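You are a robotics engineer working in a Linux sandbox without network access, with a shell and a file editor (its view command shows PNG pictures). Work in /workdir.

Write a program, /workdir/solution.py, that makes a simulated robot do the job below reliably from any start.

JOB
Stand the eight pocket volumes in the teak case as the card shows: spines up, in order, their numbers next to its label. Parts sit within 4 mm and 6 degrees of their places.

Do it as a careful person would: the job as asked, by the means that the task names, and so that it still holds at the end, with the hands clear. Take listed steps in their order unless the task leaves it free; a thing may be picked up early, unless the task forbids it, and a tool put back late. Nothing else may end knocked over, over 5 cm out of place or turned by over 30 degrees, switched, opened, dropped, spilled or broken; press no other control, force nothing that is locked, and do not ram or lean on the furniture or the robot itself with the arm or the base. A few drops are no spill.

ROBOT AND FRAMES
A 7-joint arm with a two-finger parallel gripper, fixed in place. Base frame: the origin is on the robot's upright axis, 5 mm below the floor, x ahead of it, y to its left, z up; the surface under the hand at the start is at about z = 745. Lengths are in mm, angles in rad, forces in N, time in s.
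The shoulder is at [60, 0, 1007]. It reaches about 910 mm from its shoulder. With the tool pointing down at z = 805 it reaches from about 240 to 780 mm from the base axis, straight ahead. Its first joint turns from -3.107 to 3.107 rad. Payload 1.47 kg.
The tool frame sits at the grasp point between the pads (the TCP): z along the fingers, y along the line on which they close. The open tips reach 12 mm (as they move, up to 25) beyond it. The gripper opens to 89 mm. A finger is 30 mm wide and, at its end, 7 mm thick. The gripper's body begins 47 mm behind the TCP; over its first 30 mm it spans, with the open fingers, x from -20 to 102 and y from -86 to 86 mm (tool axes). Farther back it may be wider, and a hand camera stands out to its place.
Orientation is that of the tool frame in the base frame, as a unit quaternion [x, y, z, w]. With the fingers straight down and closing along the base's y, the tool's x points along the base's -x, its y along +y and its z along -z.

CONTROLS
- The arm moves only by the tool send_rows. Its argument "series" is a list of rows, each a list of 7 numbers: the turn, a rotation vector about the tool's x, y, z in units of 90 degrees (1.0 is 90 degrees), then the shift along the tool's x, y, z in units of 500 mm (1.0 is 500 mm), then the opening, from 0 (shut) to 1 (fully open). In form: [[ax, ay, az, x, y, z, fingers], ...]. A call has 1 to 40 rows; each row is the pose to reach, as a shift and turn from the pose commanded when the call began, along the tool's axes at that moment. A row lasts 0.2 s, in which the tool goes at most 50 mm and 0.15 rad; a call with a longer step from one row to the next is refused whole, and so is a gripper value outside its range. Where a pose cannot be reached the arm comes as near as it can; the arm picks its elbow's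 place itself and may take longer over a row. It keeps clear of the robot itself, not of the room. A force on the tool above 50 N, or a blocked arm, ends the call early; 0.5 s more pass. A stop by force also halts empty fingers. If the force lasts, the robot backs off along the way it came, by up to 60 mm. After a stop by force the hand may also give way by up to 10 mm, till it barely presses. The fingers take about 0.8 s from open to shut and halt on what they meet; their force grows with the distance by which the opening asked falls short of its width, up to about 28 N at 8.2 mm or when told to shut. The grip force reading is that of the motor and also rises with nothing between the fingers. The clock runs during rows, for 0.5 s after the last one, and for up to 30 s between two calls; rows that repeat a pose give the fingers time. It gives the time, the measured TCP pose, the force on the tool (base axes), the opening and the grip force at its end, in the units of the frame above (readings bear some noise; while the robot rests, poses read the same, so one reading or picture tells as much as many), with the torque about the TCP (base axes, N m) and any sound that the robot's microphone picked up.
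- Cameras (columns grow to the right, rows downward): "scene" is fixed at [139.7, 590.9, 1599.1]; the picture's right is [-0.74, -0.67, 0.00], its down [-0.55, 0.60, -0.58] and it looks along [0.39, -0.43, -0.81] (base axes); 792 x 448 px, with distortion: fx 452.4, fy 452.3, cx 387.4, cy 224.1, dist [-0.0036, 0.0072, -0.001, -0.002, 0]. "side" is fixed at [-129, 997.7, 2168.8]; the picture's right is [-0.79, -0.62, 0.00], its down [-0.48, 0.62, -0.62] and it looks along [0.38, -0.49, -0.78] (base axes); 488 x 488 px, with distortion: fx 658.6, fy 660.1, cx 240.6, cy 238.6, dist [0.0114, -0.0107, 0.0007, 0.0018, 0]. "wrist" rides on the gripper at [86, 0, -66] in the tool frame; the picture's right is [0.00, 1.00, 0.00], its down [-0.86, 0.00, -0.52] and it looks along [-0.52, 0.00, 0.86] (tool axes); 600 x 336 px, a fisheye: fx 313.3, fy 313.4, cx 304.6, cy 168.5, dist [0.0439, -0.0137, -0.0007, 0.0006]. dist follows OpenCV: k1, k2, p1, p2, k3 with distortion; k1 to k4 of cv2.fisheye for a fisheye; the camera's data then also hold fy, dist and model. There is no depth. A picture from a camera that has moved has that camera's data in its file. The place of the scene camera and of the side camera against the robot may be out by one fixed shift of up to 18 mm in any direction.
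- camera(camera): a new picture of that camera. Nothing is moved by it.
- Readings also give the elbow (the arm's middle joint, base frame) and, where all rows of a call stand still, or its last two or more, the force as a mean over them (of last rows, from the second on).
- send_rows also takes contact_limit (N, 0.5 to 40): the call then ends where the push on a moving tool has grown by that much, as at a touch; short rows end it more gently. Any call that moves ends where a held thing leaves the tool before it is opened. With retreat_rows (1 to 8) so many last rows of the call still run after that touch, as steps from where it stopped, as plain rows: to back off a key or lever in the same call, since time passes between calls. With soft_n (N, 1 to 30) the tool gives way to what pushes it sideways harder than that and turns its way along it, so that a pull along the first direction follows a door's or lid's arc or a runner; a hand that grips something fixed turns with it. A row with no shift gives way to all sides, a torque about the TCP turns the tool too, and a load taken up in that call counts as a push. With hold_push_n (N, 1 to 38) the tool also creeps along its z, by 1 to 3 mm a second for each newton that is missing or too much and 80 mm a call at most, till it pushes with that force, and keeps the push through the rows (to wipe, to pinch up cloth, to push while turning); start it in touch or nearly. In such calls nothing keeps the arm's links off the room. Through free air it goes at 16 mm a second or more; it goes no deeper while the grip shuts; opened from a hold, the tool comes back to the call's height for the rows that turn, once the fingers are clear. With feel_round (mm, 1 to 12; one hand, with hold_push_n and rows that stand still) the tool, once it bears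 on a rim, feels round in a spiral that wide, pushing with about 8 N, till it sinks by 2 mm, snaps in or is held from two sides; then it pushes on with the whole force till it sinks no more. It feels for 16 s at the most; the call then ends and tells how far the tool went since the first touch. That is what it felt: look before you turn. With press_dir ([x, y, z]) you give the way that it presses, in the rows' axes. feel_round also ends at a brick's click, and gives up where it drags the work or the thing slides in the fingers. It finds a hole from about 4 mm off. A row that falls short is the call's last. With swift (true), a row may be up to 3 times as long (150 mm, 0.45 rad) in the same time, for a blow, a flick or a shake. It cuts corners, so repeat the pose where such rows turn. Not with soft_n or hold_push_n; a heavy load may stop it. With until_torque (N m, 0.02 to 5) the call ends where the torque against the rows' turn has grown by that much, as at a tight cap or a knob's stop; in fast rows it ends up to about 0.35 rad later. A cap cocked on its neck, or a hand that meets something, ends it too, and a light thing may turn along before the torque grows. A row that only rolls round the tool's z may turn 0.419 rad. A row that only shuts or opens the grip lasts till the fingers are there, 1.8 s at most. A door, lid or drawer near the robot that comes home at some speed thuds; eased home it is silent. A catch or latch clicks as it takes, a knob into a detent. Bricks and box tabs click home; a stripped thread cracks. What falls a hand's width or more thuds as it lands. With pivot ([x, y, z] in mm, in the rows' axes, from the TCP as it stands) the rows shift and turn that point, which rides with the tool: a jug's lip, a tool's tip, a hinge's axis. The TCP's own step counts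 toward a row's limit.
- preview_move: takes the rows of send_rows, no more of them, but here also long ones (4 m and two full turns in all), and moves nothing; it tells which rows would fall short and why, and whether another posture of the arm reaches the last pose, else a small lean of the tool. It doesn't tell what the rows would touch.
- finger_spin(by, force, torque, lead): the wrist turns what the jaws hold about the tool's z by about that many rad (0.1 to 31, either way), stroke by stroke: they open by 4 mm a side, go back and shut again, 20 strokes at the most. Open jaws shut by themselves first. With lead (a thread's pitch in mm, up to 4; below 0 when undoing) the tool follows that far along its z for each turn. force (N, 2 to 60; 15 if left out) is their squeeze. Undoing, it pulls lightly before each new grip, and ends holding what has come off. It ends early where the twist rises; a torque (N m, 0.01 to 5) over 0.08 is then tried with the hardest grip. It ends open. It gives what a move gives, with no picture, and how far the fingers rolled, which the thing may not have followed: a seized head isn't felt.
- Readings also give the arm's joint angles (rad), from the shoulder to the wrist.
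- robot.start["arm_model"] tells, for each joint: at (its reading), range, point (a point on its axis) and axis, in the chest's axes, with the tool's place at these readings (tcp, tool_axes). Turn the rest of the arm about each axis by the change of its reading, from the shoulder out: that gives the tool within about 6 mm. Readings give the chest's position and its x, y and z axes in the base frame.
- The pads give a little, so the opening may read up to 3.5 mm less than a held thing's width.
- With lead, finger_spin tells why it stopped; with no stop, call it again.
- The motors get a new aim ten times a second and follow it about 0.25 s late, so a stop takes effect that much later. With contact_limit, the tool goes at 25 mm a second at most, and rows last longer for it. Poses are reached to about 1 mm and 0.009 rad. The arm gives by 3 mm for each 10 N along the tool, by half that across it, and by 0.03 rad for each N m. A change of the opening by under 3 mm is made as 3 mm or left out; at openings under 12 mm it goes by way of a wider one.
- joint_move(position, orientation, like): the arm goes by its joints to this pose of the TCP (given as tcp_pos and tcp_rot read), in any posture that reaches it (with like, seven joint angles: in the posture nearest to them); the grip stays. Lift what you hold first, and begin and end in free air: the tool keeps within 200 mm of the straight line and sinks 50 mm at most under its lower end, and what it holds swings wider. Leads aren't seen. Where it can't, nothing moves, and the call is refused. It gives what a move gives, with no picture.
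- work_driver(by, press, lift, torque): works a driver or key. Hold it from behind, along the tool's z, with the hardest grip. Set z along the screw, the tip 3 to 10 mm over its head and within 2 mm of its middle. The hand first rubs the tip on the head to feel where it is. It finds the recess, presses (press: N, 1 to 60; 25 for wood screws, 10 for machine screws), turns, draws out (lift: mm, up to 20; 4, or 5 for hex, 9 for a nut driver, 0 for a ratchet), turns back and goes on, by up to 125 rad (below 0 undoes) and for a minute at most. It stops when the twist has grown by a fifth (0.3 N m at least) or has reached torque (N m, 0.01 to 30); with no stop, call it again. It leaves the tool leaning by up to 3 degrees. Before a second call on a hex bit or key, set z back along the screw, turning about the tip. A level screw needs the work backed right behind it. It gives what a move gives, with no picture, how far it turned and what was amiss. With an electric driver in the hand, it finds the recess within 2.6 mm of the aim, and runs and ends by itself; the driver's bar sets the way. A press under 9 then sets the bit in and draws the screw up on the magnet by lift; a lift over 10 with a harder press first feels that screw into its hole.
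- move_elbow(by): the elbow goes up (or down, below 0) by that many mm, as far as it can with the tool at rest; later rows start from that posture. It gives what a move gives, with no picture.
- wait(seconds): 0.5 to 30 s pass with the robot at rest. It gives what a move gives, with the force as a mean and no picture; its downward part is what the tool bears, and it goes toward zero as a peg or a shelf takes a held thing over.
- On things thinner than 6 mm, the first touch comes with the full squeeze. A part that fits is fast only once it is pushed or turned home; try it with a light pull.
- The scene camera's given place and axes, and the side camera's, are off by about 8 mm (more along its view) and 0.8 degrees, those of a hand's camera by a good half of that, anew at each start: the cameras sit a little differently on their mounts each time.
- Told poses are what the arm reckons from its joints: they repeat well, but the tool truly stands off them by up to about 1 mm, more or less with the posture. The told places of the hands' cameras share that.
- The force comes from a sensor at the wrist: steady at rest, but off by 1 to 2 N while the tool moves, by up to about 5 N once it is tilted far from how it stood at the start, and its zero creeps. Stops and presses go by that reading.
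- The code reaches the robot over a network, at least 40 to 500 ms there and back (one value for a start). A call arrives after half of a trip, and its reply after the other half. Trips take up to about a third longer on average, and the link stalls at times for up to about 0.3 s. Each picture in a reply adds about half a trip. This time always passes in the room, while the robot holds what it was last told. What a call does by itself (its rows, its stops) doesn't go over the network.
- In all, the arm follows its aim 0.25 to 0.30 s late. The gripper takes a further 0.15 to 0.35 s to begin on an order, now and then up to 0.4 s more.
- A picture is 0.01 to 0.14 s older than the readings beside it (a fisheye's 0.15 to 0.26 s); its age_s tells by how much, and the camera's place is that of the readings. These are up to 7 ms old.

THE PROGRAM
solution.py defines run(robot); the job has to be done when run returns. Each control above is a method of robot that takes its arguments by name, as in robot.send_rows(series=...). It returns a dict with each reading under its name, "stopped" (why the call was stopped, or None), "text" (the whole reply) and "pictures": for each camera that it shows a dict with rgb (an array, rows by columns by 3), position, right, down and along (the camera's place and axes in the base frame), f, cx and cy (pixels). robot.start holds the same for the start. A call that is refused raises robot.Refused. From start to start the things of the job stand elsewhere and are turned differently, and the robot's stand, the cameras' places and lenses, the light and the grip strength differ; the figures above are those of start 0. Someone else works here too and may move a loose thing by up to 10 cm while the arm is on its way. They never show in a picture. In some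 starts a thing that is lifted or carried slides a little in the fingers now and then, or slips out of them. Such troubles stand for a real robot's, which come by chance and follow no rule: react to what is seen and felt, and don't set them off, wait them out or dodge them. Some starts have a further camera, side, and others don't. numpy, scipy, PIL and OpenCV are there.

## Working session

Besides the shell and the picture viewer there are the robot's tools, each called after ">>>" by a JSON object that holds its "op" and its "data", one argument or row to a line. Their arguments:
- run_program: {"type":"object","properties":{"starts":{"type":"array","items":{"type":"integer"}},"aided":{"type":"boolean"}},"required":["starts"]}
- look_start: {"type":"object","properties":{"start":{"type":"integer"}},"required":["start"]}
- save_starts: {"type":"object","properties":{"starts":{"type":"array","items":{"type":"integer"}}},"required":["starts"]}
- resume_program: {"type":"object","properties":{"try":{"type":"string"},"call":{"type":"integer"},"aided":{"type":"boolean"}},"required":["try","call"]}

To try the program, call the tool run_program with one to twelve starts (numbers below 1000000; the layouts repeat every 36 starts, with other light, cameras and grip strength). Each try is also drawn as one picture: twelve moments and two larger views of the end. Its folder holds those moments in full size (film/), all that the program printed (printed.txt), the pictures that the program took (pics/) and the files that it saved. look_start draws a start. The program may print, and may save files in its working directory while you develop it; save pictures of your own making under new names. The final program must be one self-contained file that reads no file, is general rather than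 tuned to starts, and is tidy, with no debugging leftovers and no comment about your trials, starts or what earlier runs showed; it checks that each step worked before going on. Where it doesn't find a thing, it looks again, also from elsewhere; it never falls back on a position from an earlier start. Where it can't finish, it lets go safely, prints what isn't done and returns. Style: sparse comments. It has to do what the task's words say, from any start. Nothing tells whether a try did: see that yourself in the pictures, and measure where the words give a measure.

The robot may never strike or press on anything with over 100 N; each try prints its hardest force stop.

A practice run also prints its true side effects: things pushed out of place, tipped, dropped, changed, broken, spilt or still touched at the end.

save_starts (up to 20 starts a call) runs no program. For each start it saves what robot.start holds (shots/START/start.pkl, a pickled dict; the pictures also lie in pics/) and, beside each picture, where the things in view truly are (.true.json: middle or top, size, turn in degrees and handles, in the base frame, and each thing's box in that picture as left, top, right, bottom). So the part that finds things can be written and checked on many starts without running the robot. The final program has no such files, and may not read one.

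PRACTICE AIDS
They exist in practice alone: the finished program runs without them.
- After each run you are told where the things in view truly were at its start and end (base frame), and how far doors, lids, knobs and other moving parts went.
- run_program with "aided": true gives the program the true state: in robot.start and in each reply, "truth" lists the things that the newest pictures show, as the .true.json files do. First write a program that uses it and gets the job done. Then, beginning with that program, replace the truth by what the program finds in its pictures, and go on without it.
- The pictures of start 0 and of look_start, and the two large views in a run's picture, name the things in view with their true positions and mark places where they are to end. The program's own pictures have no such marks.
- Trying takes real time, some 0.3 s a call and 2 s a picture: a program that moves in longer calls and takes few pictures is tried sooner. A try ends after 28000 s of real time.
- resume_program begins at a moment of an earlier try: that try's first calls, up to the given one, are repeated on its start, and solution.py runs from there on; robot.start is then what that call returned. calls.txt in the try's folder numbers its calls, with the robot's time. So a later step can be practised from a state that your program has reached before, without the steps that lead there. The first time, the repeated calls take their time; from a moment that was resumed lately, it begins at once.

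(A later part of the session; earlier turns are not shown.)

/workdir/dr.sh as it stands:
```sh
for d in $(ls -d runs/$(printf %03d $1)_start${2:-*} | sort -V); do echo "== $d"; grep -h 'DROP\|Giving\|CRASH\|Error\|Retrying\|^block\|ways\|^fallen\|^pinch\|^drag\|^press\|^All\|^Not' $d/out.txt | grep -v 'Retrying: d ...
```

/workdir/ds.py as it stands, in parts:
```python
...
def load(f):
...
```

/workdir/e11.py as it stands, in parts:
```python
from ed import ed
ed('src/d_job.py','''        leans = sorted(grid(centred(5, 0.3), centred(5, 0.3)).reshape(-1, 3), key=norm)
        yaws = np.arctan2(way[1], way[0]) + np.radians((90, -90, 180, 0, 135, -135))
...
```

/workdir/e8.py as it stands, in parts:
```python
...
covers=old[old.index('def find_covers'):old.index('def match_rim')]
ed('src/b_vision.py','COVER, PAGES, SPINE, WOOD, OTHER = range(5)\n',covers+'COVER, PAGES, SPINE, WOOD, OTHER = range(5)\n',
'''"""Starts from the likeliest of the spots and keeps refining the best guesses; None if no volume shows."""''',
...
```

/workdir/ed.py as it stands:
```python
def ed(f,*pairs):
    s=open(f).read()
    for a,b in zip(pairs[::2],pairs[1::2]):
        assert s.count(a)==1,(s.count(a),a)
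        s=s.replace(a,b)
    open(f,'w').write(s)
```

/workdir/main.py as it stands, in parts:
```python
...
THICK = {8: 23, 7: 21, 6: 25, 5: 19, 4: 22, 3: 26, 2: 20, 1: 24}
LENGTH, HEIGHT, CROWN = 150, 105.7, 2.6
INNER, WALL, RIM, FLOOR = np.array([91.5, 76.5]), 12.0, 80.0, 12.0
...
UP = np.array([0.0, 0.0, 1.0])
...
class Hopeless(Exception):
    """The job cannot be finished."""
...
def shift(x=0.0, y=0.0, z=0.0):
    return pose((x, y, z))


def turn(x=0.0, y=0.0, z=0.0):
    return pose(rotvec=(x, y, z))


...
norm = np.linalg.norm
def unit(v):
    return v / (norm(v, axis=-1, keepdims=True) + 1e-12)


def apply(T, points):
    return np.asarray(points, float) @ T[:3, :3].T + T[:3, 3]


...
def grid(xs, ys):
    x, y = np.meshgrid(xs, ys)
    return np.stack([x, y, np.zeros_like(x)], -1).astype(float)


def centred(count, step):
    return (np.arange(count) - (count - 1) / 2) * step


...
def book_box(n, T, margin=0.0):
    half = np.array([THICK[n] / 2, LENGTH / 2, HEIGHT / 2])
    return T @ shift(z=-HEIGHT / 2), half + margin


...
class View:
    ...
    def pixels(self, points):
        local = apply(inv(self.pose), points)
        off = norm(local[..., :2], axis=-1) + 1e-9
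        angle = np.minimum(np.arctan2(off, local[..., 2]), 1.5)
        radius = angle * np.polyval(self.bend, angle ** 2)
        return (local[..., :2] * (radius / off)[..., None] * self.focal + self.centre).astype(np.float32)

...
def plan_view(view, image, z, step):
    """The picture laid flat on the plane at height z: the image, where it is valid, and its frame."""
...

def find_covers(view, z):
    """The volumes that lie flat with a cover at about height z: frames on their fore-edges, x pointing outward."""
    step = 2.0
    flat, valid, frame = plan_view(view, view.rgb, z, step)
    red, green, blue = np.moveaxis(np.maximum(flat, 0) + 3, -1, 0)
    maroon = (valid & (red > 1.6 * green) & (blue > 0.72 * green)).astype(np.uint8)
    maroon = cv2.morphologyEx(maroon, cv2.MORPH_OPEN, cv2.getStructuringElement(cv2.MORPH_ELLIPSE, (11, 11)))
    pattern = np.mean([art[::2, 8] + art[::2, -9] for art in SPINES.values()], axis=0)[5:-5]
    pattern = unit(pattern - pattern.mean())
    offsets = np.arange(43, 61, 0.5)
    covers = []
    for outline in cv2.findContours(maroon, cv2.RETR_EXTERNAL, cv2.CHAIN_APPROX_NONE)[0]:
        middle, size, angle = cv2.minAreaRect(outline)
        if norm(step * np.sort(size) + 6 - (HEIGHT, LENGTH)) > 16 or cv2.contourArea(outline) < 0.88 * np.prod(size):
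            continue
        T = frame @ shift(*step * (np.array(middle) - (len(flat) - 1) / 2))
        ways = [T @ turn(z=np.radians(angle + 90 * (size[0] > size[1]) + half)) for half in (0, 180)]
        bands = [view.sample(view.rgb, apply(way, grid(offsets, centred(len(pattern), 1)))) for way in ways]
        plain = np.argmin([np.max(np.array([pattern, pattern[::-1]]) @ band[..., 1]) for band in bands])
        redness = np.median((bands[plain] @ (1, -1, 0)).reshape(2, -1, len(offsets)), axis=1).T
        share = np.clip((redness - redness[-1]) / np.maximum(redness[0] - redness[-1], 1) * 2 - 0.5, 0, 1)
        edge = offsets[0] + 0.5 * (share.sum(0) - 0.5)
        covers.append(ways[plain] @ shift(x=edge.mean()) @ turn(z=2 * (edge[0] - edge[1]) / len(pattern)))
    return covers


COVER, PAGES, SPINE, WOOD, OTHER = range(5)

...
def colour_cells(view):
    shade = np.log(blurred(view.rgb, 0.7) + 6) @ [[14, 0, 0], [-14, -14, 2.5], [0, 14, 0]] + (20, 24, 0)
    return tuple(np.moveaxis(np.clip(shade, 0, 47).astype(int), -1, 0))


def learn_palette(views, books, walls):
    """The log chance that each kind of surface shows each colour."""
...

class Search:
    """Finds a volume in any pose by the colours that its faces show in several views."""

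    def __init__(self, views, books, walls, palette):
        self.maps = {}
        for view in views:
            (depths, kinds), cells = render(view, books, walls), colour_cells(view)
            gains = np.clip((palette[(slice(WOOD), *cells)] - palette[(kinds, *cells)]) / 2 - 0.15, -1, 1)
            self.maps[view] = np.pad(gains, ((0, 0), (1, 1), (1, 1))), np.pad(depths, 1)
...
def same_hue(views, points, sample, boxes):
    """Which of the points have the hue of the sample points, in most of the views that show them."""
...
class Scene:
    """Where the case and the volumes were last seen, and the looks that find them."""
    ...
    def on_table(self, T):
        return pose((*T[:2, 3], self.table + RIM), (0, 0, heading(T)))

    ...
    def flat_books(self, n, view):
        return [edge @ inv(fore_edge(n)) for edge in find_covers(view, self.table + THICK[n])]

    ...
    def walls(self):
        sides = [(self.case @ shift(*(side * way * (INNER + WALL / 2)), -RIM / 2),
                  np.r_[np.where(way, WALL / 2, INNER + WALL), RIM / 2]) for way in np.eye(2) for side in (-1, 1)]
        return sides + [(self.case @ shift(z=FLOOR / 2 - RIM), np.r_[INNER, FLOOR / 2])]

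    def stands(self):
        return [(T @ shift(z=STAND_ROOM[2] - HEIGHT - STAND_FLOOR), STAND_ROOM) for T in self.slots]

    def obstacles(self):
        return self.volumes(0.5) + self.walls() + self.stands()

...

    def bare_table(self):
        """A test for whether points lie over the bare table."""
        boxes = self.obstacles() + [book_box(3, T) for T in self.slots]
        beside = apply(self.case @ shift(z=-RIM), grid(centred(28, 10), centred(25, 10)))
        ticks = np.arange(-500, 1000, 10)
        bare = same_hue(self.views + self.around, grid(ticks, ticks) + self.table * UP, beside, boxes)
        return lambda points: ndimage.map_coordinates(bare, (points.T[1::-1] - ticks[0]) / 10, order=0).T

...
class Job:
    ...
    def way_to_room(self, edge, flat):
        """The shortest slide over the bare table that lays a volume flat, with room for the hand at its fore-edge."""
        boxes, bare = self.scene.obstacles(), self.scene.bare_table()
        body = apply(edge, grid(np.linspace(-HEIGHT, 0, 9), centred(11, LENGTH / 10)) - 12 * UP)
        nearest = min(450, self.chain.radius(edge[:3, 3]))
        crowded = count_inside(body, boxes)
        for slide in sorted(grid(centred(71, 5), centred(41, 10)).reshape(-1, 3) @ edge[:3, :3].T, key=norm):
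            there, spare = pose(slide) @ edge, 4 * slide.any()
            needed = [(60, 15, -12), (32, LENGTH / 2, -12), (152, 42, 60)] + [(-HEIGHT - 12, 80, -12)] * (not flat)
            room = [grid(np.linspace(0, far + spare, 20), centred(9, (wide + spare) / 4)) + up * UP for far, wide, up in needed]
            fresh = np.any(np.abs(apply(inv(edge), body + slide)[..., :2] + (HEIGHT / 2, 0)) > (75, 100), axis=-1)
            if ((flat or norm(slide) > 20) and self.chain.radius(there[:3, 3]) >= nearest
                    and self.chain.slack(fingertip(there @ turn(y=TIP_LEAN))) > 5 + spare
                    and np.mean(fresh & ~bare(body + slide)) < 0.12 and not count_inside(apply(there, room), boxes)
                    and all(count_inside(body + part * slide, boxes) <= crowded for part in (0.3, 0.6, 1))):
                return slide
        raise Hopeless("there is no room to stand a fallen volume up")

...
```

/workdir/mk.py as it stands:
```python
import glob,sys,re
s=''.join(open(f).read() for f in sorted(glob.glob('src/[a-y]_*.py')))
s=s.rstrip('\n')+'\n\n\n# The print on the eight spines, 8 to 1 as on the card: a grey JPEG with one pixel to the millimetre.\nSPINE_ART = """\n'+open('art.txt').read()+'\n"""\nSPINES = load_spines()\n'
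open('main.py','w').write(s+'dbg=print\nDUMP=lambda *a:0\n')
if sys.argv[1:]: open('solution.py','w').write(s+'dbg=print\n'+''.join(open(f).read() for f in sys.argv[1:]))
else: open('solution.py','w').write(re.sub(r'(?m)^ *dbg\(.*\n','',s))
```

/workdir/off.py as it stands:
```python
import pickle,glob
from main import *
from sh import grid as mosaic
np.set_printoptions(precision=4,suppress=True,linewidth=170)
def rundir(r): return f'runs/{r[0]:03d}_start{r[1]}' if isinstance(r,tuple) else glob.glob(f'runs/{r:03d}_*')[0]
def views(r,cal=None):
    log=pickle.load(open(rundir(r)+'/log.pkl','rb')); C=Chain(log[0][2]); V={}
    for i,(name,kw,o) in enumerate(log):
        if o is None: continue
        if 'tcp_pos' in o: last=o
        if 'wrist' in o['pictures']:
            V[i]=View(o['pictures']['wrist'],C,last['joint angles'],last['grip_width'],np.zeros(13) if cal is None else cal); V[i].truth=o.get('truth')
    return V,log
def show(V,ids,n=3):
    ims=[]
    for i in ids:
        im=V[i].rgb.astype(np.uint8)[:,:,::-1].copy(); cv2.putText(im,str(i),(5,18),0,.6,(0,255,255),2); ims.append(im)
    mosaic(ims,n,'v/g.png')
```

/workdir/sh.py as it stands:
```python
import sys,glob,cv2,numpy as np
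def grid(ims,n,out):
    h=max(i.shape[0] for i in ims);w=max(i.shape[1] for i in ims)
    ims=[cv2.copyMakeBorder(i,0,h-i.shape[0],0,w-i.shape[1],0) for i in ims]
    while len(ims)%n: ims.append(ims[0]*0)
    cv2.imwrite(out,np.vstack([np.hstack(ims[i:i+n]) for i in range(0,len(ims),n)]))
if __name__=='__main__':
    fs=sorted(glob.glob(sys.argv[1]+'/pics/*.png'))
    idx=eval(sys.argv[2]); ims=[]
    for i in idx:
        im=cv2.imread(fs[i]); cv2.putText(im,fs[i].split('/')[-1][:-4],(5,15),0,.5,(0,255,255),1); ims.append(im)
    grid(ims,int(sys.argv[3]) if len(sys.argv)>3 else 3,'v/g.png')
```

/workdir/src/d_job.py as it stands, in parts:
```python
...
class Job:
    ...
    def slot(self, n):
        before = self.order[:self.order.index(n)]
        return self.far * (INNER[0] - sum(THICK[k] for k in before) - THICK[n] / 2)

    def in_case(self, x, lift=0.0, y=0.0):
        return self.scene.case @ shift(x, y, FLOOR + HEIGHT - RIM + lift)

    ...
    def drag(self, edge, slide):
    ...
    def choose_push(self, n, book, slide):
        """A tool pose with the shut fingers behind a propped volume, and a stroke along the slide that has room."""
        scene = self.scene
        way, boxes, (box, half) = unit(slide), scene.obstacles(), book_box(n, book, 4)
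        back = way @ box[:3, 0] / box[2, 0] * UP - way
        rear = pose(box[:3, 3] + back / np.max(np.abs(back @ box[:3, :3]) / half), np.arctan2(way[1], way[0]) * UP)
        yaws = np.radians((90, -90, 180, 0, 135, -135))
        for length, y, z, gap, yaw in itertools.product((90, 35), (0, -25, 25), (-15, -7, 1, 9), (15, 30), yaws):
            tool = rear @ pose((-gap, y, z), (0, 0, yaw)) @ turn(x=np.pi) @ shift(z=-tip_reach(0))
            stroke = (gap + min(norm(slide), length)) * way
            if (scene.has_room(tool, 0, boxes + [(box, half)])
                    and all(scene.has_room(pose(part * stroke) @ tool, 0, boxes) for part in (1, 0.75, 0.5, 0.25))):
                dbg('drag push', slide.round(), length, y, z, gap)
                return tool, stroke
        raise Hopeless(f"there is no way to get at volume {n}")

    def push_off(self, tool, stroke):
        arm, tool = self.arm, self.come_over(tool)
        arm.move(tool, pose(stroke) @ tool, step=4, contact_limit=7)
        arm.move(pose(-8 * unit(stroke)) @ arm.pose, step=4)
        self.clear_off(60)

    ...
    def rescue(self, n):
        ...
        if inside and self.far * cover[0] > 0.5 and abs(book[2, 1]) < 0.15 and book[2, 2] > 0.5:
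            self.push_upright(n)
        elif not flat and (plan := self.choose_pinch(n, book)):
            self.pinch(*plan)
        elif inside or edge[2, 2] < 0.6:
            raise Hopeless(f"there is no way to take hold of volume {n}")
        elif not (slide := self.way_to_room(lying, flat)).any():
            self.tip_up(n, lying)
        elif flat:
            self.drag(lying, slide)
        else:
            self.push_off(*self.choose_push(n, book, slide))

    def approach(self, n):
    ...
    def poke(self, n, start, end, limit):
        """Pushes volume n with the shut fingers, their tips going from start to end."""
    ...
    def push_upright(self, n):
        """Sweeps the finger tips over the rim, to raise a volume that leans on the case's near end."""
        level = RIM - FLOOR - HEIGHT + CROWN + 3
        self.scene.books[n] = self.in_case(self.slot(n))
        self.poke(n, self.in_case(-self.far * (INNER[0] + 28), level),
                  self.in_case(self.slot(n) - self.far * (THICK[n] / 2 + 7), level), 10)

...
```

>>> {"op": "run_program", "data": {
  "starts": [0,1,2,5,6,11],
  "aided": true
}}

```text
start 0: the program ran to its end; ended at 1259 s after 518 calls; force stops 0; side effects: none; picture: runs/040_start0/film.png
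truly, at the start (base frame, mm): teak book case middle [465.0, 142.0, 785.0], turned 19.0 degrees; pocket volume middle [364.0, 451.0, 807.0], turned -85.0 degrees; pocket volume middle [369.0, 398.0, 807.0], turned 95.0 degrees; pocket volume middle [373.0, 344.0, 807.0], turned -85.0 degrees; pocket volume middle [378.0, 290.0, 807.0], turned -85.0 degrees; pocket volume middle [587.0, -25.0, 807.0], turned -85.0 degrees; pocket volume middle [591.0, -79.0, 807.0], turned 95.0 degrees; pocket volume middle [595.0, -133.0, 807.0], turned -85.0 degrees; pocket volume middle [600.0, -187.0, 807.0], turned -85.0 degrees; sorting stand middle [593.0, -106.0, 764.0], turned -85.0 degrees
truly, at the end (base frame, mm): teak book case middle [465.0, 142.0, 785.0], turned 19.0 degrees; pocket volume middle [497.0, 154.0, 809.0], turned 19.0 degrees; pocket volume middle [369.0, 398.0, 807.0], turned 95.0 degrees; pocket volume middle [540.0, 168.0, 809.0], turned 19.0 degrees; pocket volume middle [378.0, 290.0, 807.0], turned -86.0 degrees; pocket volume middle [455.0, 139.0, 809.0], turned 19.0 degrees; pocket volume middle [520.0, 160.0, 809.0], turned 19.0 degrees; pocket volume middle [595.0, -133.0, 807.0], turned -85.0 degrees; pocket volume middle [475.0, 145.0, 809.0], turned 19.0 degrees; sorting stand middle [371.0, 371.0, 764.0], turned -85.0 degrees; picture card middle [744.0, 319.0, 878.0], turned -89.0 degrees

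start 1: the program ran to its end; ended at 1042 s after 373 calls; force stops 0; side effects: none; picture: runs/040_start1/film.png
truly, at the start (base frame, mm): teak book case middle [403.0, 50.0, 780.0], turned -9.0 degrees; pocket volume middle [570.0, 372.0, 802.0], turned -125.0 degrees; pocket volume middle [540.0, 328.0, 802.0], turned 55.0 degrees; pocket volume middle [509.0, 284.0, 802.0], turned -125.0 degrees; pocket volume middle [478.0, 239.0, 802.0], turned -125.0 degrees; pocket volume middle [551.0, -116.0, 802.0], turned -78.0 degrees; pocket volume middle [562.0, -169.0, 802.0], turned 102.0 degrees; pocket volume middle [574.0, -221.0, 802.0], turned -78.0 degrees; pocket volume middle [585.0, -274.0, 802.0], turned -78.0 degrees; sorting stand middle [568.0, -195.0, 759.0], turned -78.0 degrees; picture card middle [811.0, 4.0, 873.0], turned -84.0 degrees; sorting stand middle [524.0, 306.0, 759.0], turned -125.0 degrees
truly, at the end (base frame, mm): teak book case middle [404.0, 51.0, 780.0], turned -9.0 degrees; pocket volume middle [438.0, 45.0, 804.0], turned -9.0 degrees; pocket volume middle [453.0, 200.0, 779.0], turned -117.0 degrees; pocket volume middle [482.0, 38.0, 804.0], turned -9.0 degrees; pocket volume middle [372.0, 55.0, 804.0], turned -9.0 degrees; pocket volume middle [394.0, 52.0, 804.0], turned -9.0 degrees; pocket volume middle [460.0, 40.0, 804.0], turned -9.0 degrees; pocket volume middle [574.0, -221.0, 802.0], turned -78.0 degrees; pocket volume middle [414.0, 48.0, 804.0], turned -9.0 degrees; sorting stand middle [525.0, 307.0, 759.0], turned -125.0 degrees

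start 2: the program ran to its end; ended at 372 s after 148 calls; force stops 0; side effects: none; picture: runs/040_start2/film.png
truly, at the start (base frame, mm): teak book case middle [410.0, 283.0, 774.0], turned -147.0 degrees; pocket volume middle [302.0, 585.0, 796.0], turned -68.0 degrees; pocket volume middle [322.0, 536.0, 796.0], turned 112.0 degrees; pocket volume middle [343.0, 486.0, 796.0], turned -68.0 degrees; pocket volume middle [364.0, 436.0, 796.0], turned -68.0 degrees; pocket volume middle [494.0, 115.0, 796.0], turned -39.0 degrees; pocket volume middle [536.0, 80.0, 796.0], turned 141.0 degrees; pocket volume middle [578.0, 46.0, 796.0], turned -39.0 degrees; pocket volume middle [620.0, 12.0, 796.0], turned -39.0 degrees; sorting stand middle [557.0, 63.0, 753.0], turned -39.0 degrees; new cover middle [733.0, -179.0, 740.0], turned -57.0 degrees; thumb nut middle [870.0, -62.0, 741.0], turned -54.0 degrees
truly, at the end (base frame, mm): teak book case middle [410.0, 282.0, 774.0], turned -147.0 degrees; pocket volume middle [302.0, 585.0, 796.0], turned -67.0 degrees; pocket volume middle [458.0, 315.0, 798.0], turned -147.0 degrees; pocket volume middle [343.0, 486.0, 796.0], turned -68.0 degrees; pocket volume middle [407.0, 239.0, 800.0], turned 123.0 degrees; pocket volume middle [494.0, 115.0, 796.0], turned -39.0 degrees; pocket volume middle [536.0, 80.0, 796.0], turned 141.0 degrees; pocket volume middle [477.0, 326.0, 798.0], turned -147.0 degrees; pocket volume middle [620.0, 12.0, 796.0], turned -39.0 degrees; sorting stand middle [333.0, 511.0, 753.0], turned -68.0 degrees

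start 5: the program ran to its end; ended at 1197 s after 518 calls; force stops 0; side effects: none; picture: runs/040_start5/film.png
truly, at the start (base frame, mm): teak book case middle [211.0, 443.0, 774.0], turned 49.0 degrees; pocket volume middle [-70.0, 602.0, 785.0], turned -158.0 degrees; pocket volume middle [51.0, 709.0, 796.0], turned 143.0 degrees; pocket volume middle [94.0, 676.0, 795.0], turned -37.0 degrees; pocket volume middle [137.0, 644.0, 795.0], turned -37.0 degrees; pocket volume middle [386.0, 401.0, 796.0], turned -35.0 degrees; pocket volume middle [430.0, 370.0, 796.0], turned 145.0 degrees; pocket volume middle [474.0, 340.0, 795.0], turned -35.0 degrees; pocket volume middle [519.0, 309.0, 795.0], turned -35.0 degrees; sorting stand middle [452.0, 355.0, 753.0], turned -35.0 degrees; thumb nut middle [748.0, 205.0, 741.0], turned -46.0 degrees; new cover middle [629.0, 69.0, 740.0], turned -49.0 degrees
truly, at the end (base frame, mm): teak book case middle [211.0, 444.0, 774.0], turned 49.0 degrees; pocket volume middle [234.0, 470.0, 797.0], turned 49.0 degrees; pocket volume middle [51.0, 709.0, 796.0], turned 143.0 degrees; pocket volume middle [263.0, 504.0, 797.0], turned 49.0 degrees; pocket volume middle [206.0, 609.0, 805.0], turned -120.0 degrees; pocket volume middle [180.0, 409.0, 787.0], turned 49.0 degrees; pocket volume middle [249.0, 487.0, 798.0], turned 49.0 degrees; pocket volume middle [474.0, 340.0, 795.0], turned -35.0 degrees; pocket volume middle [217.0, 453.0, 798.0], turned 49.0 degrees; sorting stand middle [452.0, 355.0, 753.0], turned -35.0 degrees; sorting stand middle [73.0, 693.0, 753.0], turned -37.0 degrees

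start 6: the program ran to its end; ended at 1195 s after 496 calls; force stops 4, the hardest at 53 N; side effects: none; picture: runs/040_start6/film.png
truly, at the start (base frame, mm): teak book case middle [330.0, 566.0, 785.0], turned 140.0 degrees; pocket volume middle [-7.0, 574.0, 796.0], turned 149.0 degrees; pocket volume middle [110.0, 717.0, 806.0], turned 131.0 degrees; pocket volume middle [145.0, 676.0, 806.0], turned -49.0 degrees; pocket volume middle [180.0, 635.0, 806.0], turned -49.0 degrees; pocket volume middle [381.0, 377.0, 806.0], turned -31.0 degrees; pocket volume middle [428.0, 349.0, 806.0], turned 149.0 degrees; pocket volume middle [474.0, 322.0, 806.0], turned -31.0 degrees; pocket volume middle [520.0, 294.0, 806.0], turned -31.0 degrees; sorting stand middle [127.0, 696.0, 764.0], turned -49.0 degrees
truly, at the end (base frame, mm): teak book case middle [330.0, 566.0, 785.0], turned 141.0 degrees; pocket volume middle [303.0, 588.0, 808.0], turned 141.0 degrees; pocket volume middle [110.0, 717.0, 806.0], turned 131.0 degrees; pocket volume middle [269.0, 617.0, 808.0], turned 141.0 degrees; pocket volume middle [180.0, 635.0, 806.0], turned -48.0 degrees; pocket volume middle [381.0, 377.0, 806.0], turned -31.0 degrees; pocket volume middle [285.0, 602.0, 808.0], turned 141.0 degrees; pocket volume middle [475.0, 322.0, 806.0], turned -30.0 degrees; pocket volume middle [672.0, 372.0, 756.0], turned -36.0 degrees; sorting stand middle [451.0, 336.0, 764.0], turned -31.0 degrees; thumb nut middle [830.0, 314.0, 751.0], turned -36.0 degrees; new cover middle [738.0, 159.0, 751.0], turned -39.0 degrees; thumb nut middle [887.0, 273.0, 751.0], turned -36.0 degrees; picture card middle [534.0, 683.0, 877.0], turned -37.0 degrees

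start 11: the program ran to its end; ended at 353 s after 138 calls; force stops 0; side effects: none; picture: runs/040_start11/film.png
truly, at the start (base frame, mm): teak book case middle [313.0, 411.0, 781.0], turned 63.0 degrees; pocket volume middle [30.0, 749.0, 754.0], turned 143.0 degrees; pocket volume middle [135.0, 618.0, 802.0], turned 128.0 degrees; pocket volume middle [168.0, 575.0, 802.0], turned -52.0 degrees; pocket volume middle [201.0, 532.0, 802.0], turned -52.0 degrees; pocket volume middle [486.0, 295.0, 802.0], turned -60.0 degrees; pocket volume middle [513.0, 248.0, 802.0], turned 120.0 degrees; pocket volume middle [540.0, 202.0, 802.0], turned -60.0 degrees; pocket volume middle [566.0, 155.0, 802.0], turned -60.0 degrees; sorting stand middle [152.0, 596.0, 760.0], turned -52.0 degrees
truly, at the end (base frame, mm): teak book case middle [313.0, 411.0, 781.0], turned 63.0 degrees; pocket volume middle [30.0, 749.0, 754.0], turned 143.0 degrees; pocket volume middle [136.0, 617.0, 802.0], turned 128.0 degrees; pocket volume middle [350.0, 481.0, 804.0], turned 63.0 degrees; pocket volume middle [201.0, 532.0, 802.0], turned -52.0 degrees; pocket volume middle [486.0, 295.0, 802.0], turned -60.0 degrees; pocket volume middle [339.0, 462.0, 804.0], turned 63.0 degrees; pocket volume middle [539.0, 202.0, 802.0], turned -60.0 degrees; pocket volume middle [566.0, 155.0, 802.0], turned -60.0 degrees; sorting stand middle [151.0, 596.0, 760.0], turned -52.0 degrees; blue guide board middle [-60.0, 989.0, 794.0], turned -45.0 degrees; green guide board middle [-38.0, 1010.0, 794.0], turned -45.0 degrees; white guide board middle [-17.0, 1031.0, 794.0], turned -45.0 degrees
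```

```bash
cd /workdir && sh dr.sh 40 | grep -v '^block' | cut -c1-105 | uniq | head -120
```

```text
== runs/040_start0
DROP 3 index 2 f 0.12 call 63
fallen [469.6 508.7 775.7] tilt [119.  29.] yaw -94.2 False False [0.18 0.45 0.88]
drag push [50. -4.  0.] 90 0 9 30
fallen [499.9 509.7 757.5] tilt [90.  0.] yaw -96.4 True False [0. 0. 1.]
drag [20.  3.  0.]
fallen [503.1 510.3 757.5] tilt [90.  0.] yaw -96.4 True False [0. 0. 1.]
drag [20. -2.  0.]
fallen [507.1 510.2 757.5] tilt [90.  0.] yaw -96.7 True False [-0. -0.  1.]
drag [12. 14.  0.]
fallen [519.3 522.4 757.5] tilt [90.  0.] yaw -97.5 True False [-0.  0.  1.]
fallen [520.4 528.9 757.5] tilt [90.  0.] yaw -97.4 True False [0. 0. 1.]
fallen [521.5 535.7 757.5] tilt [90.  0.] yaw -97.5 True False [0. 0. 1.]
Retrying: volume 4 did not come up
DROP 4 index 3 f 0.69 call 347
fallen [485.5 -23.1 819.7] tilt [90. 72.] yaw 34.2 False False [-0.24  0.92  0.31]
pinch [  0.   -12.57  -3.23  -1.93   1.93   0.52] [ 0.63  0.61 -0.48] 40 [426.95 -98.76 850.23  -0.    -0
DROP 5 index 4 f 0.18 call 420
Retrying: volume 5 is not where it was
fallen [577.4  40.1 791. ] tilt [36. 54.] yaw -79.5 False False [-0.11 -0.81  0.58]
pinch [-0.   50.    0.19  2.22  2.22  0.  ] [ 0.1  -0.57 -0.81] 37 [455.93 -56.97 850.23  -0.    -0.    -
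Giving up: ENOUGH
Not done: volumes [6, 7, 8] are not in place.
== runs/040_start1
Retrying: volume 1 did not come up
DROP 6 index 5 f 0.06 call 144
fallen [505.6 269.2 788.4] tilt [91.  1.] yaw -125.9 False False [0.   0.02 1.  ]
drag push [-123.  120.    0.] 90 0 -7 30
fallen [429.5 331.1 775.7] tilt [90. 20.] yaw -124.9 False False [-0.31  0.15  0.94]
drag push [-49.  52.   0.] 90 0 -15 30
fallen [398.4 352.8 753. ] tilt [90.  0.] yaw -126.5 True False [-0. -0.  1.]
drag [-10.  20.   0.]
fallen [392.4 369.7 753. ] tilt [90.  0.] yaw -135.3 True False [0. 0. 1.]
fallen [393.  376.3 753. ] tilt [90.  0.] yaw -138.9 True False [-0. -0.  1.]
DROP 7 index 6 f 0.26 call 342
fallen [452.9 200.  777. ] tilt [123.  33.] yaw 66.2 False False [-0.17 -0.52  0.84]
Giving up: there is no way to get at volume 7
Not done: volumes [7, 8] are not in place.
== runs/040_start2
DROP 8 index 0 f 0.39 call 25
fallen [565.  124.7 898.3] tilt [ 1. 90.] yaw 110.6 False False [-0.24 -0.97  0.  ]
pinch [ 0.    0.    0.12  2.22 -2.22 -0.  ] [-0.02 -0.01 -1.  ] 41 [439.85 -16.24 838.9   -0.    -0.    -
DROP 7 index 1 f 0.19 call 84
DROP 6 index 2 f 0.58 call 117
fallen [407.5 239.8 798.9] tilt [90. 34.] yaw 33.0 False True [-0.01 -0.57  0.82]
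Giving up: there is no way to take hold of volume 6
Not done: volumes [1, 2, 3, 4, 5, 6] are not in place.
== runs/040_start5
DROP 6 index 5 f 0.76 call 122
fallen [172.3 400.2 782.2] tilt [32. 58.] yaw 49.6 False True [ 0.85 -0.01  0.52]
press 6
Retrying: volume 5 is not where it was
fallen [178.4 407.2 784.5] tilt [46. 44.] yaw 48.9 False True [0.7  0.   0.71]
press 5
Retrying: volume 5 is not where it was
fallen [178.7 407.3 784.8] tilt [46. 44.] yaw 48.5 False True [ 0.69 -0.    0.72]
press 5
Retrying: volume 5 is not where it was
fallen [179.2 407.2 784.6] tilt [46. 44.] yaw 49.0 False True [ 0.69 -0.02  0.72]
press 5
Retrying: volume 5 is not where it was
fallen [178.9 407.1 784.3] tilt [46. 44.] yaw 48.3 False True [ 0.7  -0.01  0.72]
press 5
Retrying: volume 5 is not where it was
fallen [178.6 406.9 784.3] tilt [45. 45.] yaw 48.8 False True [ 0.7  -0.01  0.71]
press 5
Retrying: volume 5 is not where it was
Giving up: too many steps failed
Not done: volumes [5, 6, 7, 8] are not in place.
== runs/040_start6
DROP 3 index 2 f 0.52 call 64
fallen [ 57.1 610.2 814.4] tilt [22. 75.] yaw 81.7 False False [ 0.72 -0.65  0.25]
pinch [ 0.   -6.47 -0.84 -2.08  2.08  0.27] [-0.    0.26 -0.97] 44 [ 78.53 499.65 850.04  -0.    -0.    -
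DROP 4 index 3 f 0.12 call 137
fallen [605.  310.2 770.3] tilt [116.  26.] yaw 149.6 False False [-0.44 -0.07  0.9 ]
drag push [51. 86.  0.] 90 -25 1 30
fallen [623.9 328.7 758.8] tilt [96.  6.] yaw 152.0 True False [-0.11 -0.02  0.99]
drag [33. 62.  0.]
fallen [657.1 389.1 753.5] tilt [92.  2.] yaw 152.2 True False [-0.03  0.01  1.  ]
fallen [650.3 388.6 751.5] tilt [93.  3.] yaw 146.5 True False [-0.05  0.01  1.  ]
fallen [646.6 385.8 751.8] tilt [93.  3.] yaw 141.8 True False [-0.05  0.02  1.  ]
fallen [652.2 377.5 753.1] tilt [91.  1.] yaw 138.6 True False [-0.02 -0.01  1.  ]
Retrying: a push failed (stopped in row 5: the force on the tool passed its limit at 50 N (the readings a
fallen [659.4 380.1 750.9] tilt [95.  5.] yaw 144.8 True False [-0.08  0.02  1.  ]
fallen [670.7 377.5 751.5] tilt [92.  2.] yaw 148.5 True False [-0.03  0.01  1.  ]
fallen [673.5 376.9 751.5] tilt [94.  4.] yaw 148.5 True False [-0.07  0.01  1.  ]
Retrying: a push failed (stopped in row 5: the force on the tool passed its limit at 50 N (the readings a
Giving up: volume 4 does not stand up
Not done: volumes [4, 5, 6, 7, 8] are not in place.
== runs/040_start11
DROP 1 index 0 f 0.06 call 45
DROP 2 index 1 f 0.24 call 78
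fallen [ 31.1 750.5 753.4] tilt [90.  0.] yaw -66.6 True False [0. 0. 1.]
Giving up: there is no room to stand a fallen volume up
Not done: volumes [3, 4, 5, 6, 7, 8] are not in place.
```

```bash
cd /workdir && grep -A6 -m1 '^press 5' runs/040_start5/out.txt | cut -c1-150; grep -B4 'did not come up' runs/040_start[01]/out.txt | cut -d- -f2- | cut -c1-190; grep -B7 -m1 'a push failed' runs/040_start6/out.txt | cut -c1-130; grep -B1 '^fallen' runs/040_start6/out.txt | grep camera | tr '\n' ' '; ls runs/040_start11/*.pkl;  grep -B1 '^fallen' runs/040_start11/out.txt | grep camera
```

```text
press 5
#220 join t523.6 [131.7,352.0,918.5] F[0.1,-0.5,-0.3] T[0.05,-0.01,0.0] g88.7/0.0 
#221 send t526.0 [131.6,352.1,918.7] F[-0.0,-0.4,0.1] T[0.04,-0.03,-0.01] g0.0/22.7 
#222 send t529.9 [131.9,352.6,842.0] F[-0.3,-0.3,0.0] T[0.02,-0.06,-0.01] g0.0/22.4 
#223 send t532.2 [150.2,372.7,842.6] F[0.3,-1.7,1.2] T[0.1,0.01,-0.02] g0.0/22.7 stopped in row 8: the force on the tool changed by as much as was ask
#224 send t534.8 [147.8,370.5,919.1] F[-0.2,-0.5,0.0] T[0.06,-0.04,-0.01] g0.0/22.0 
#225 send t536.3 [121.1,393.0,948.9] F[-0.2,-0.3,0.2] T[0.04,0.01,-0.01] g88.7/0.1 
#331 send t797.0 [599.7,-186.2,863.1] F[-0.5,0.4,0.0] T[-0.05,-0.09,0.03] g21.8/28.2 
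#332 camera
  held 0.93 17 [-0.299 -0.475 -0.255 -0.005 -0.    -0.   ]
#333 send t799.2 [600.2,-186.1,901.7] F[-0.4,0.3,0.0] T[-0.04,-0.07,0.0] g0.0/20.3 stopped in row 6: the held thing left the tool; the commanded pose is now the measured one
runs/040_start0/out.txt:Retrying: volume 4 did not come up
-
cal [-0.2983 -1.8079 -0.6022 -0.0053 -0.0031 -0.0107  0.0001  0.0011  0.0006  0.0007  0.0004  0.0013 -0.0002] 0.23
table [740.8 740.3 740.5 740.2 740.4 740.5 740.7]
  held 0.96 19 [ 0.419  0.156  0.419  0.004 -0.     0.005]
#35 send t118.8 [508.8,282.7,942.6] F[-0.1,-0.3,-0.4] T[0.04,-0.02,0.0] g0.0/19.7 stopped in row 12: the held thing left the tool; the commanded pose is now the measured on
runs/040_start1/out.txt:Retrying: volume 1 did not come up
#353 send t866.9 [602.6,422.7,788.0] F[-1.0,-6.8,19.0] T[-0.41,-0.18,-0.12] g0.0/21.6  stops so far=1, the hardest at 50 N
  tip 0.2 -0.03 19 [-3.4  6.5 20. ]
#354 send t868.5 [602.6,422.7,788.0] F[-0.9,-6.6,18.7] T[-0.39,-0.19,-0.14] g0.0/21.9  stops so far=1, the hardest at 50 N
  tip 0.2 -0.03 19 [-3.7  5.4 18.7]
#355 send t870.1 [602.1,423.1,787.9] F[-0.8,-7.0,19.4] T[-0.43,-0.22,-0.12] g0.0/21.9  stops so far=1, the hardest at 50 N
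  tip 0.22 -0.03 19 [-3.9  6.4 20.1]
#356 send t872.1 [594.4,425.5,771.4] F[-3.2,-4.2,16.8] T[-0.01,0.01,-0.01] g0.0/22.0 stopped in row 5: the force on the tool passe
Retrying: a push failed (stopped in row 5: the force on the tool passed its limit at 50 N (the readings are from after the stop); 
#190 camera #216 camera #256 camera #296 camera #336 camera #374 camera #414 camera #455 camera runs/040_start11/log.pkl
runs/040_start11/state115.pkl
runs/040_start11/state135.pkl
#137 camera
```

```bash
cd /workdir && cat > c7.py <<'EOF'
from off import *
ims=[]
for r,ids in (((40,6),(216,336)),((40,11),(137,121))):
    V,log=views(r)
    for i in ids:
        i=min(V,key=lambda k:abs(k-i))
        im=V[i].rgb.astype(np.uint8)[:,:,::-1].copy(); ims.append(im)
mosaic(ims,2,'v/g.png')
EOF
python3 c7.py
```

```text
(no output)
```

View /workdir/v/g.png

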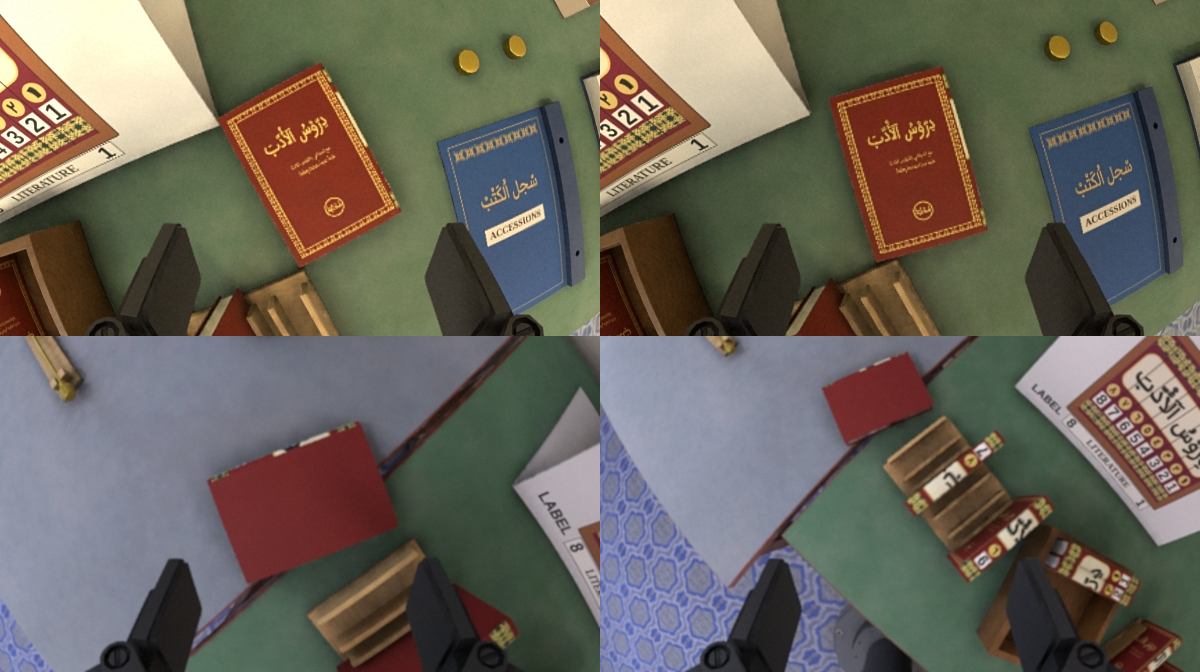

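```bash
cd /workdir && cat > e12.py <<'EOF'
from ed import ed
s=open('src/b_vision.py').read()
a,b=s.index('def find_covers'),s.index('COVER, PAGES, SPINE')
cov=s[a:b]; s=s[:a]+s[b:]
s=s.replace('class Search:',cov+'class Search:')
open('src/b_vision.py','w').write(s)
ed('src/b_vision.py','def find_covers(view, z):','def find_covers(view, z, palette):',
'''    flat, valid, frame = plan_view(view, view.rgb, z, step)
    red, green, blue = np.moveaxis(np.maximum(flat, 0) + 3, -1, 0)
    maroon = (valid & (red > 1.6 * green) & (blue > 0.72 * green)).astype(np.uint8)
    maroon = cv2.morphologyEx(maroon, cv2.MORPH_OPEN, cv2.getStructuringElement(cv2.MORPH_ELLIPSE, (11, 11)))
''','''    likely = (palette[COVER] > palette[OTHER] + 0.3)[colour_cells(view)]
    flat, valid, frame = plan_view(view, likely.astype(np.float32), z, step)
    maroon = ndimage.binary_fill_holes(ndimage.binary_closing(valid & (flat > 0.5), iterations=2)).astype(np.uint8)
    maroon = cv2.morphologyEx(maroon, cv2.MORPH_OPEN, cv2.getStructuringElement(cv2.MORPH_ELLIPSE, (15, 15)))
''','step * np.sort(size) + 6 -','step * np.sort(size) + 3 -',
'''        share = np.clip(''','''        redness = np.maximum.accumulate(redness[::-1])[::-1]
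        share = np.clip(''')
ed('src/d_job.py','find_covers(view, self.table + THICK[n])','find_covers(view, self.table + THICK[n], self.palette)',
'''    def bare_table(self):
        """A test for whether points lie over the bare table."""
        boxes = self.obstacles() + [book_box(3, T) for T in self.slots]
        beside = apply(self.case @ shift(z=-RIM), grid(centred(28, 10), centred(25, 10)))
        ticks = np.arange(-500, 1000, 10)
        bare = same_hue(self.views + self.around, grid(ticks, ticks) + self.table * UP, beside, boxes)
''','''    def bare_table(self, *lying):
        """A test for whether points lie over bare table, like that round the case or round these boxes."""
        boxes = self.obstacles() + [book_box(3, T) for T in self.slots] + list(lying)
        ticks, bare = np.arange(-500, 1000, 10), False
        for T in [self.case] + [T for T, _ in lying]:
            beside = apply(self.on_table(T) @ shift(z=-RIM), grid(centred(28, 10), centred(25, 10)))
            bare |= same_hue(self.views + self.around, grid(ticks, ticks) + self.table * UP, beside, boxes)
''',
'''        boxes, bare = self.scene.obstacles(), self.scene.bare_table()
''','''        boxes, bare = self.scene.obstacles(), self.scene.bare_table((edge @ shift(x=-HEIGHT / 2), np.array([60, 82, 25])))
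''')
EOF
python3 e12.py && python3 mk.py dbg.py exp_drop.py && cat > c9.py <<'EOF'
from off import *
import main,types,os,sys
main.dbg=lambda *a:0
tot=[]
for d in sorted(glob.glob('runs/03[789]_*')+glob.glob('runs/04*_*')):
    st=sorted(glob.glob(d+'/state*.pkl'))
    if not st: continue
    S=pickle.load(open(st[0],'rb'))
    V,log=views((int(d[5:8]),int(d.split('start')[1])),S['cal'])
    if 'palette' not in S:
        w=Scene.walls(types.SimpleNamespace(case=S['case']))
        if 'slots' not in S: continue
        S['palette']=learn_palette(list(V.values())[1:7],[book_box(4,T) for T in S['slots']],w+Scene.stands(types.SimpleNamespace(slots=S['slots'])))
    res=[];fp=0
    for i,v in list(V.items())[:90]:
        flats=[t for t in v.truth or [] if t['name']=='pocket volume' and t['centre'][2]<S['table']+14.5]
        if not flats:
            if i%3==0: fp+=len(find_covers(v,S['table']+22,S['palette']))
            continue
        c=np.array(flats[0]['centre']); z=2*c[2]-S['table']
        if unit(v.eye-c)[2]<0.95: continue
        f=[e for e in find_covers(v,z,S['palette'])]
        res.append(min([round(float(norm((apply(e,(-HEIGHT/2,0,0))-c)[:2])),1) for e in f],default=None))
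    print(d,'fp',fp,res[:14])
EOF
timeout 570 python3 c9.py
```

```text
runs/037_start0 fp 0 []
runs/037_start1 fp 0 []
runs/037_start10 fp 0 []
runs/037_start12 fp 1 []
runs/037_start2 fp 0 []
runs/037_start3 fp 0 []
runs/037_start4 fp 0 []
runs/037_start5 fp 0 []
runs/037_start6 fp 0 []
runs/037_start7 fp 0 []
runs/037_start8 fp 0 []
runs/037_start9 fp 0 []
runs/038_start0 fp 0 []
runs/038_start2 fp 0 []
runs/038_start6 fp 0 []
runs/038_start8 fp 0 []
runs/039_start0 fp 5 [1.5, 1.6, 2.8, 2.3]
runs/039_start1 fp 0 []
runs/039_start10 fp 0 []
runs/039_start11 fp 0 [2.4]
runs/039_start2 fp 0 []
runs/039_start5 fp 0 []
runs/039_start6 fp 1 [None, None, None, None, None, None, None, None, None, None, None, None, None, None]
runs/039_start8 fp 0 [17.2, None, 2.2, 1.9, 2.3, 2.1, 2.1, 2.9, 2.2, 1.8, 2.2, 1.8]
runs/040_start0 fp 7 [1.2, 1.2, 1.0, 0.9, 2.0, 0.2, 2.4, 1.0, 1.0, 0.7, 1.2, 0.8]
runs/040_start1 fp 4 []
runs/040_start11 fp 0 [1.8, None, None, 1.9, 1.5]
runs/040_start2 fp 0 []
runs/040_start5 fp 0 []
runs/040_start6 fp 1 [0.8, 1.2, 1.1, 1.3, None, None, 1.4, 0.7, None, None, None, 0.6, 1.1, 0.6]
```

```bash
cd /workdir && cat > c10.py <<'EOF'
from off import *
import main
main.dbg=lambda *a:0
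ims=[]
for r in ((39,6),(40,6),(40,11)):
    S=pickle.load(open(sorted(glob.glob(rundir(r)+'/state*.pkl'))[0],'rb'))
    V,log=views(r,S['cal'])
    for i,v in V.items():
        flats=[t for t in v.truth or [] if t['name']=='pocket volume' and t['centre'][2]<S['table']+14.5]
        if not flats: continue
        c=np.array(flats[0]['centre']); z=2*c[2]-S['table']
        if unit(v.eye-c)[2]<0.95 or find_covers(v,z,S['palette']): continue
        p=S['palette']; likely=(p[COVER]>p[OTHER]+0.3)[colour_cells(v)]
        u,w=v.pixels(c).astype(int); u=np.clip(u,150,450); w=np.clip(w,125,336-125)
        print(r,i,norm(v.eye-c))
        for im in (v.rgb.astype(np.uint8)[:,:,::-1], np.dstack([likely*255]*3).astype(np.uint8)): ims.append(im[w-125:w+125,u-150:u+150].copy())
        break
mosaic(ims[::2]+ims[1::2],3,'v/g.png')
EOF
python3 c10.py
```

```text
(39, 6) 189 421.026940474721
(40, 6) 244 417.7617086843288
(40, 11) 123 432.24813768178893
```

View /workdir/v/g.png

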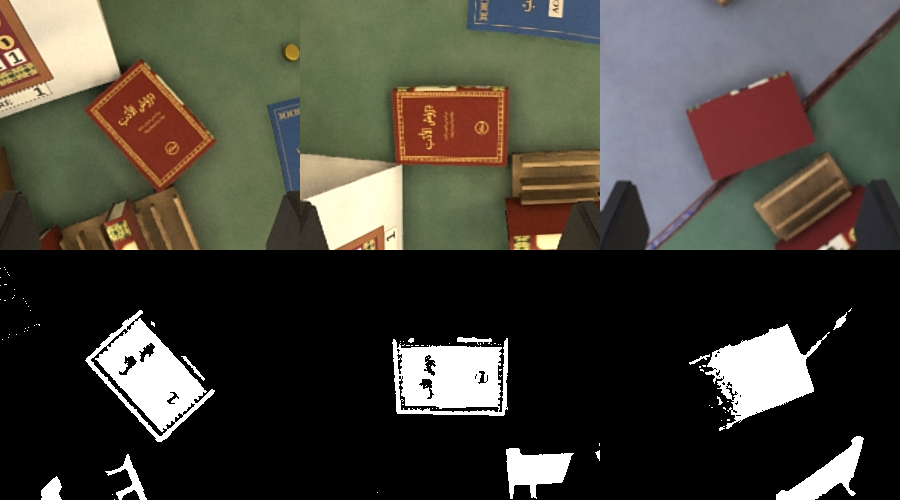

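```bash
cd /workdir && cat > e13.py <<'EOF'
from ed import ed
ed('src/b_vision.py','''    likely = (palette[COVER] > palette[OTHER] + 0.3)[colour_cells(view)]
''','''    hues = np.logaddexp.reduce(palette, axis=-1)
    likely = (hues[COVER] > hues[OTHER] + 0.3)[colour_cells(view)[:2]]
''','iterations=2))','iterations=4))')
EOF
python3 e13.py && python3 mk.py dbg.py exp_drop.py && sed -i "s/runs\/03\[789\]_\*/runs\/039_*/" c9.py && timeout 570 python3 c9.py
```

```text
runs/039_start0 fp 4 [1.8, 1.6, 3.4, 2.0]
runs/039_start1 fp 0 []
runs/039_start10 fp 0 []
runs/039_start11 fp 0 [1.9]
runs/039_start2 fp 0 []
runs/039_start5 fp 0 []
runs/039_start6 fp 1 [1.1, None, 1.1, 0.7, 0.4, 1.0, None, 0.6, 0.5, 0.8, 1.4, None, 1.0, None]
runs/039_start8 fp 0 [17.0, None, 2.2, 1.9, 2.3, 2.1, 2.2, 2.8, 2.2, 1.8, 2.2, 1.6]
runs/040_start0 fp 8 [1.1, 1.0, 1.0, 0.9, 1.0, 0.2, 2.3, 1.1, 0.9, 0.2, 1.0, 1.0]
runs/040_start1 fp 5 []
runs/040_start11 fp 0 [2.4, 3.4, 2.9, 1.8, 1.5]
runs/040_start2 fp 0 []
runs/040_start5 fp 0 []
runs/040_start6 fp 1 [0.8, 1.1, 1.2, 1.3, None, None, 1.6, 0.7, None, None, 1.1, 0.6, 1.1, 0.6]
```

```bash
cd /workdir && cat > e14.py <<'EOF'
from ed import ed
ed('src/d_job.py','''        elif flat:
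            self.drag(lying, slide)
        else:
            self.push_off(*self.choose_push(n, book, slide))
''','''        elif plan := self.choose_push(n, book, slide):
            self.push(*plan)
        elif flat:
            self.drag(lying, slide)
        else:
            raise Hopeless(f"there is no way to get at volume {n}")
''','''                return tool, stroke
        raise Hopeless(f"there is no way to get at volume {n}")
''','''                return tool, stroke
        return None
''','def push_off(','def push(','behind a propped volume','behind a fallen volume',
'''        level = RIM - FLOOR - HEIGHT + CROWN + 3
''','''        level, lean = RIM - FLOOR - HEIGHT + CROWN + 5, turn(y=-0.35 * self.far)
''','''        self.poke(n, self.in_case(-self.far * (INNER[0] + 28), level),
                  self.in_case(self.slot(n) - self.far * (THICK[n] / 2 + 7), level), 10)''',
'''        self.poke(n, self.in_case(-self.far * (INNER[0] + 28), level) @ lean,
                  self.in_case(self.slot(n) - self.far * (THICK[n] / 2 + 7), level + 15) @ lean, 10)''')
EOF
python3 e14.py && python3 mk.py dbg.py && grep -h '^flat' runs/*_start{11,47,83,119}/out.txt | uniq | tail -8
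```

```text
flat [ 13.41 772.2   -1.07] [ 5. -9.  0.]
flat [ 19.21 762.11  -1.07] [0. 0. 0.]
flat [ 49.14 701.41  -1.16] [-31.  47.   0.]
flat [ 19.45 749.48  -1.17] [0. 0. 0.]
flat [ 16.99 756.46  -1.16] [0. 0. 0.]
flat [ 13.92 764.42  -1.16] [0. 0. 0.]
flat [ 11.41 772.13  -1.15] [ 2. -5.  0.]
flat [ 13.82 766.54  -1.15] [0. 0. 0.]
```

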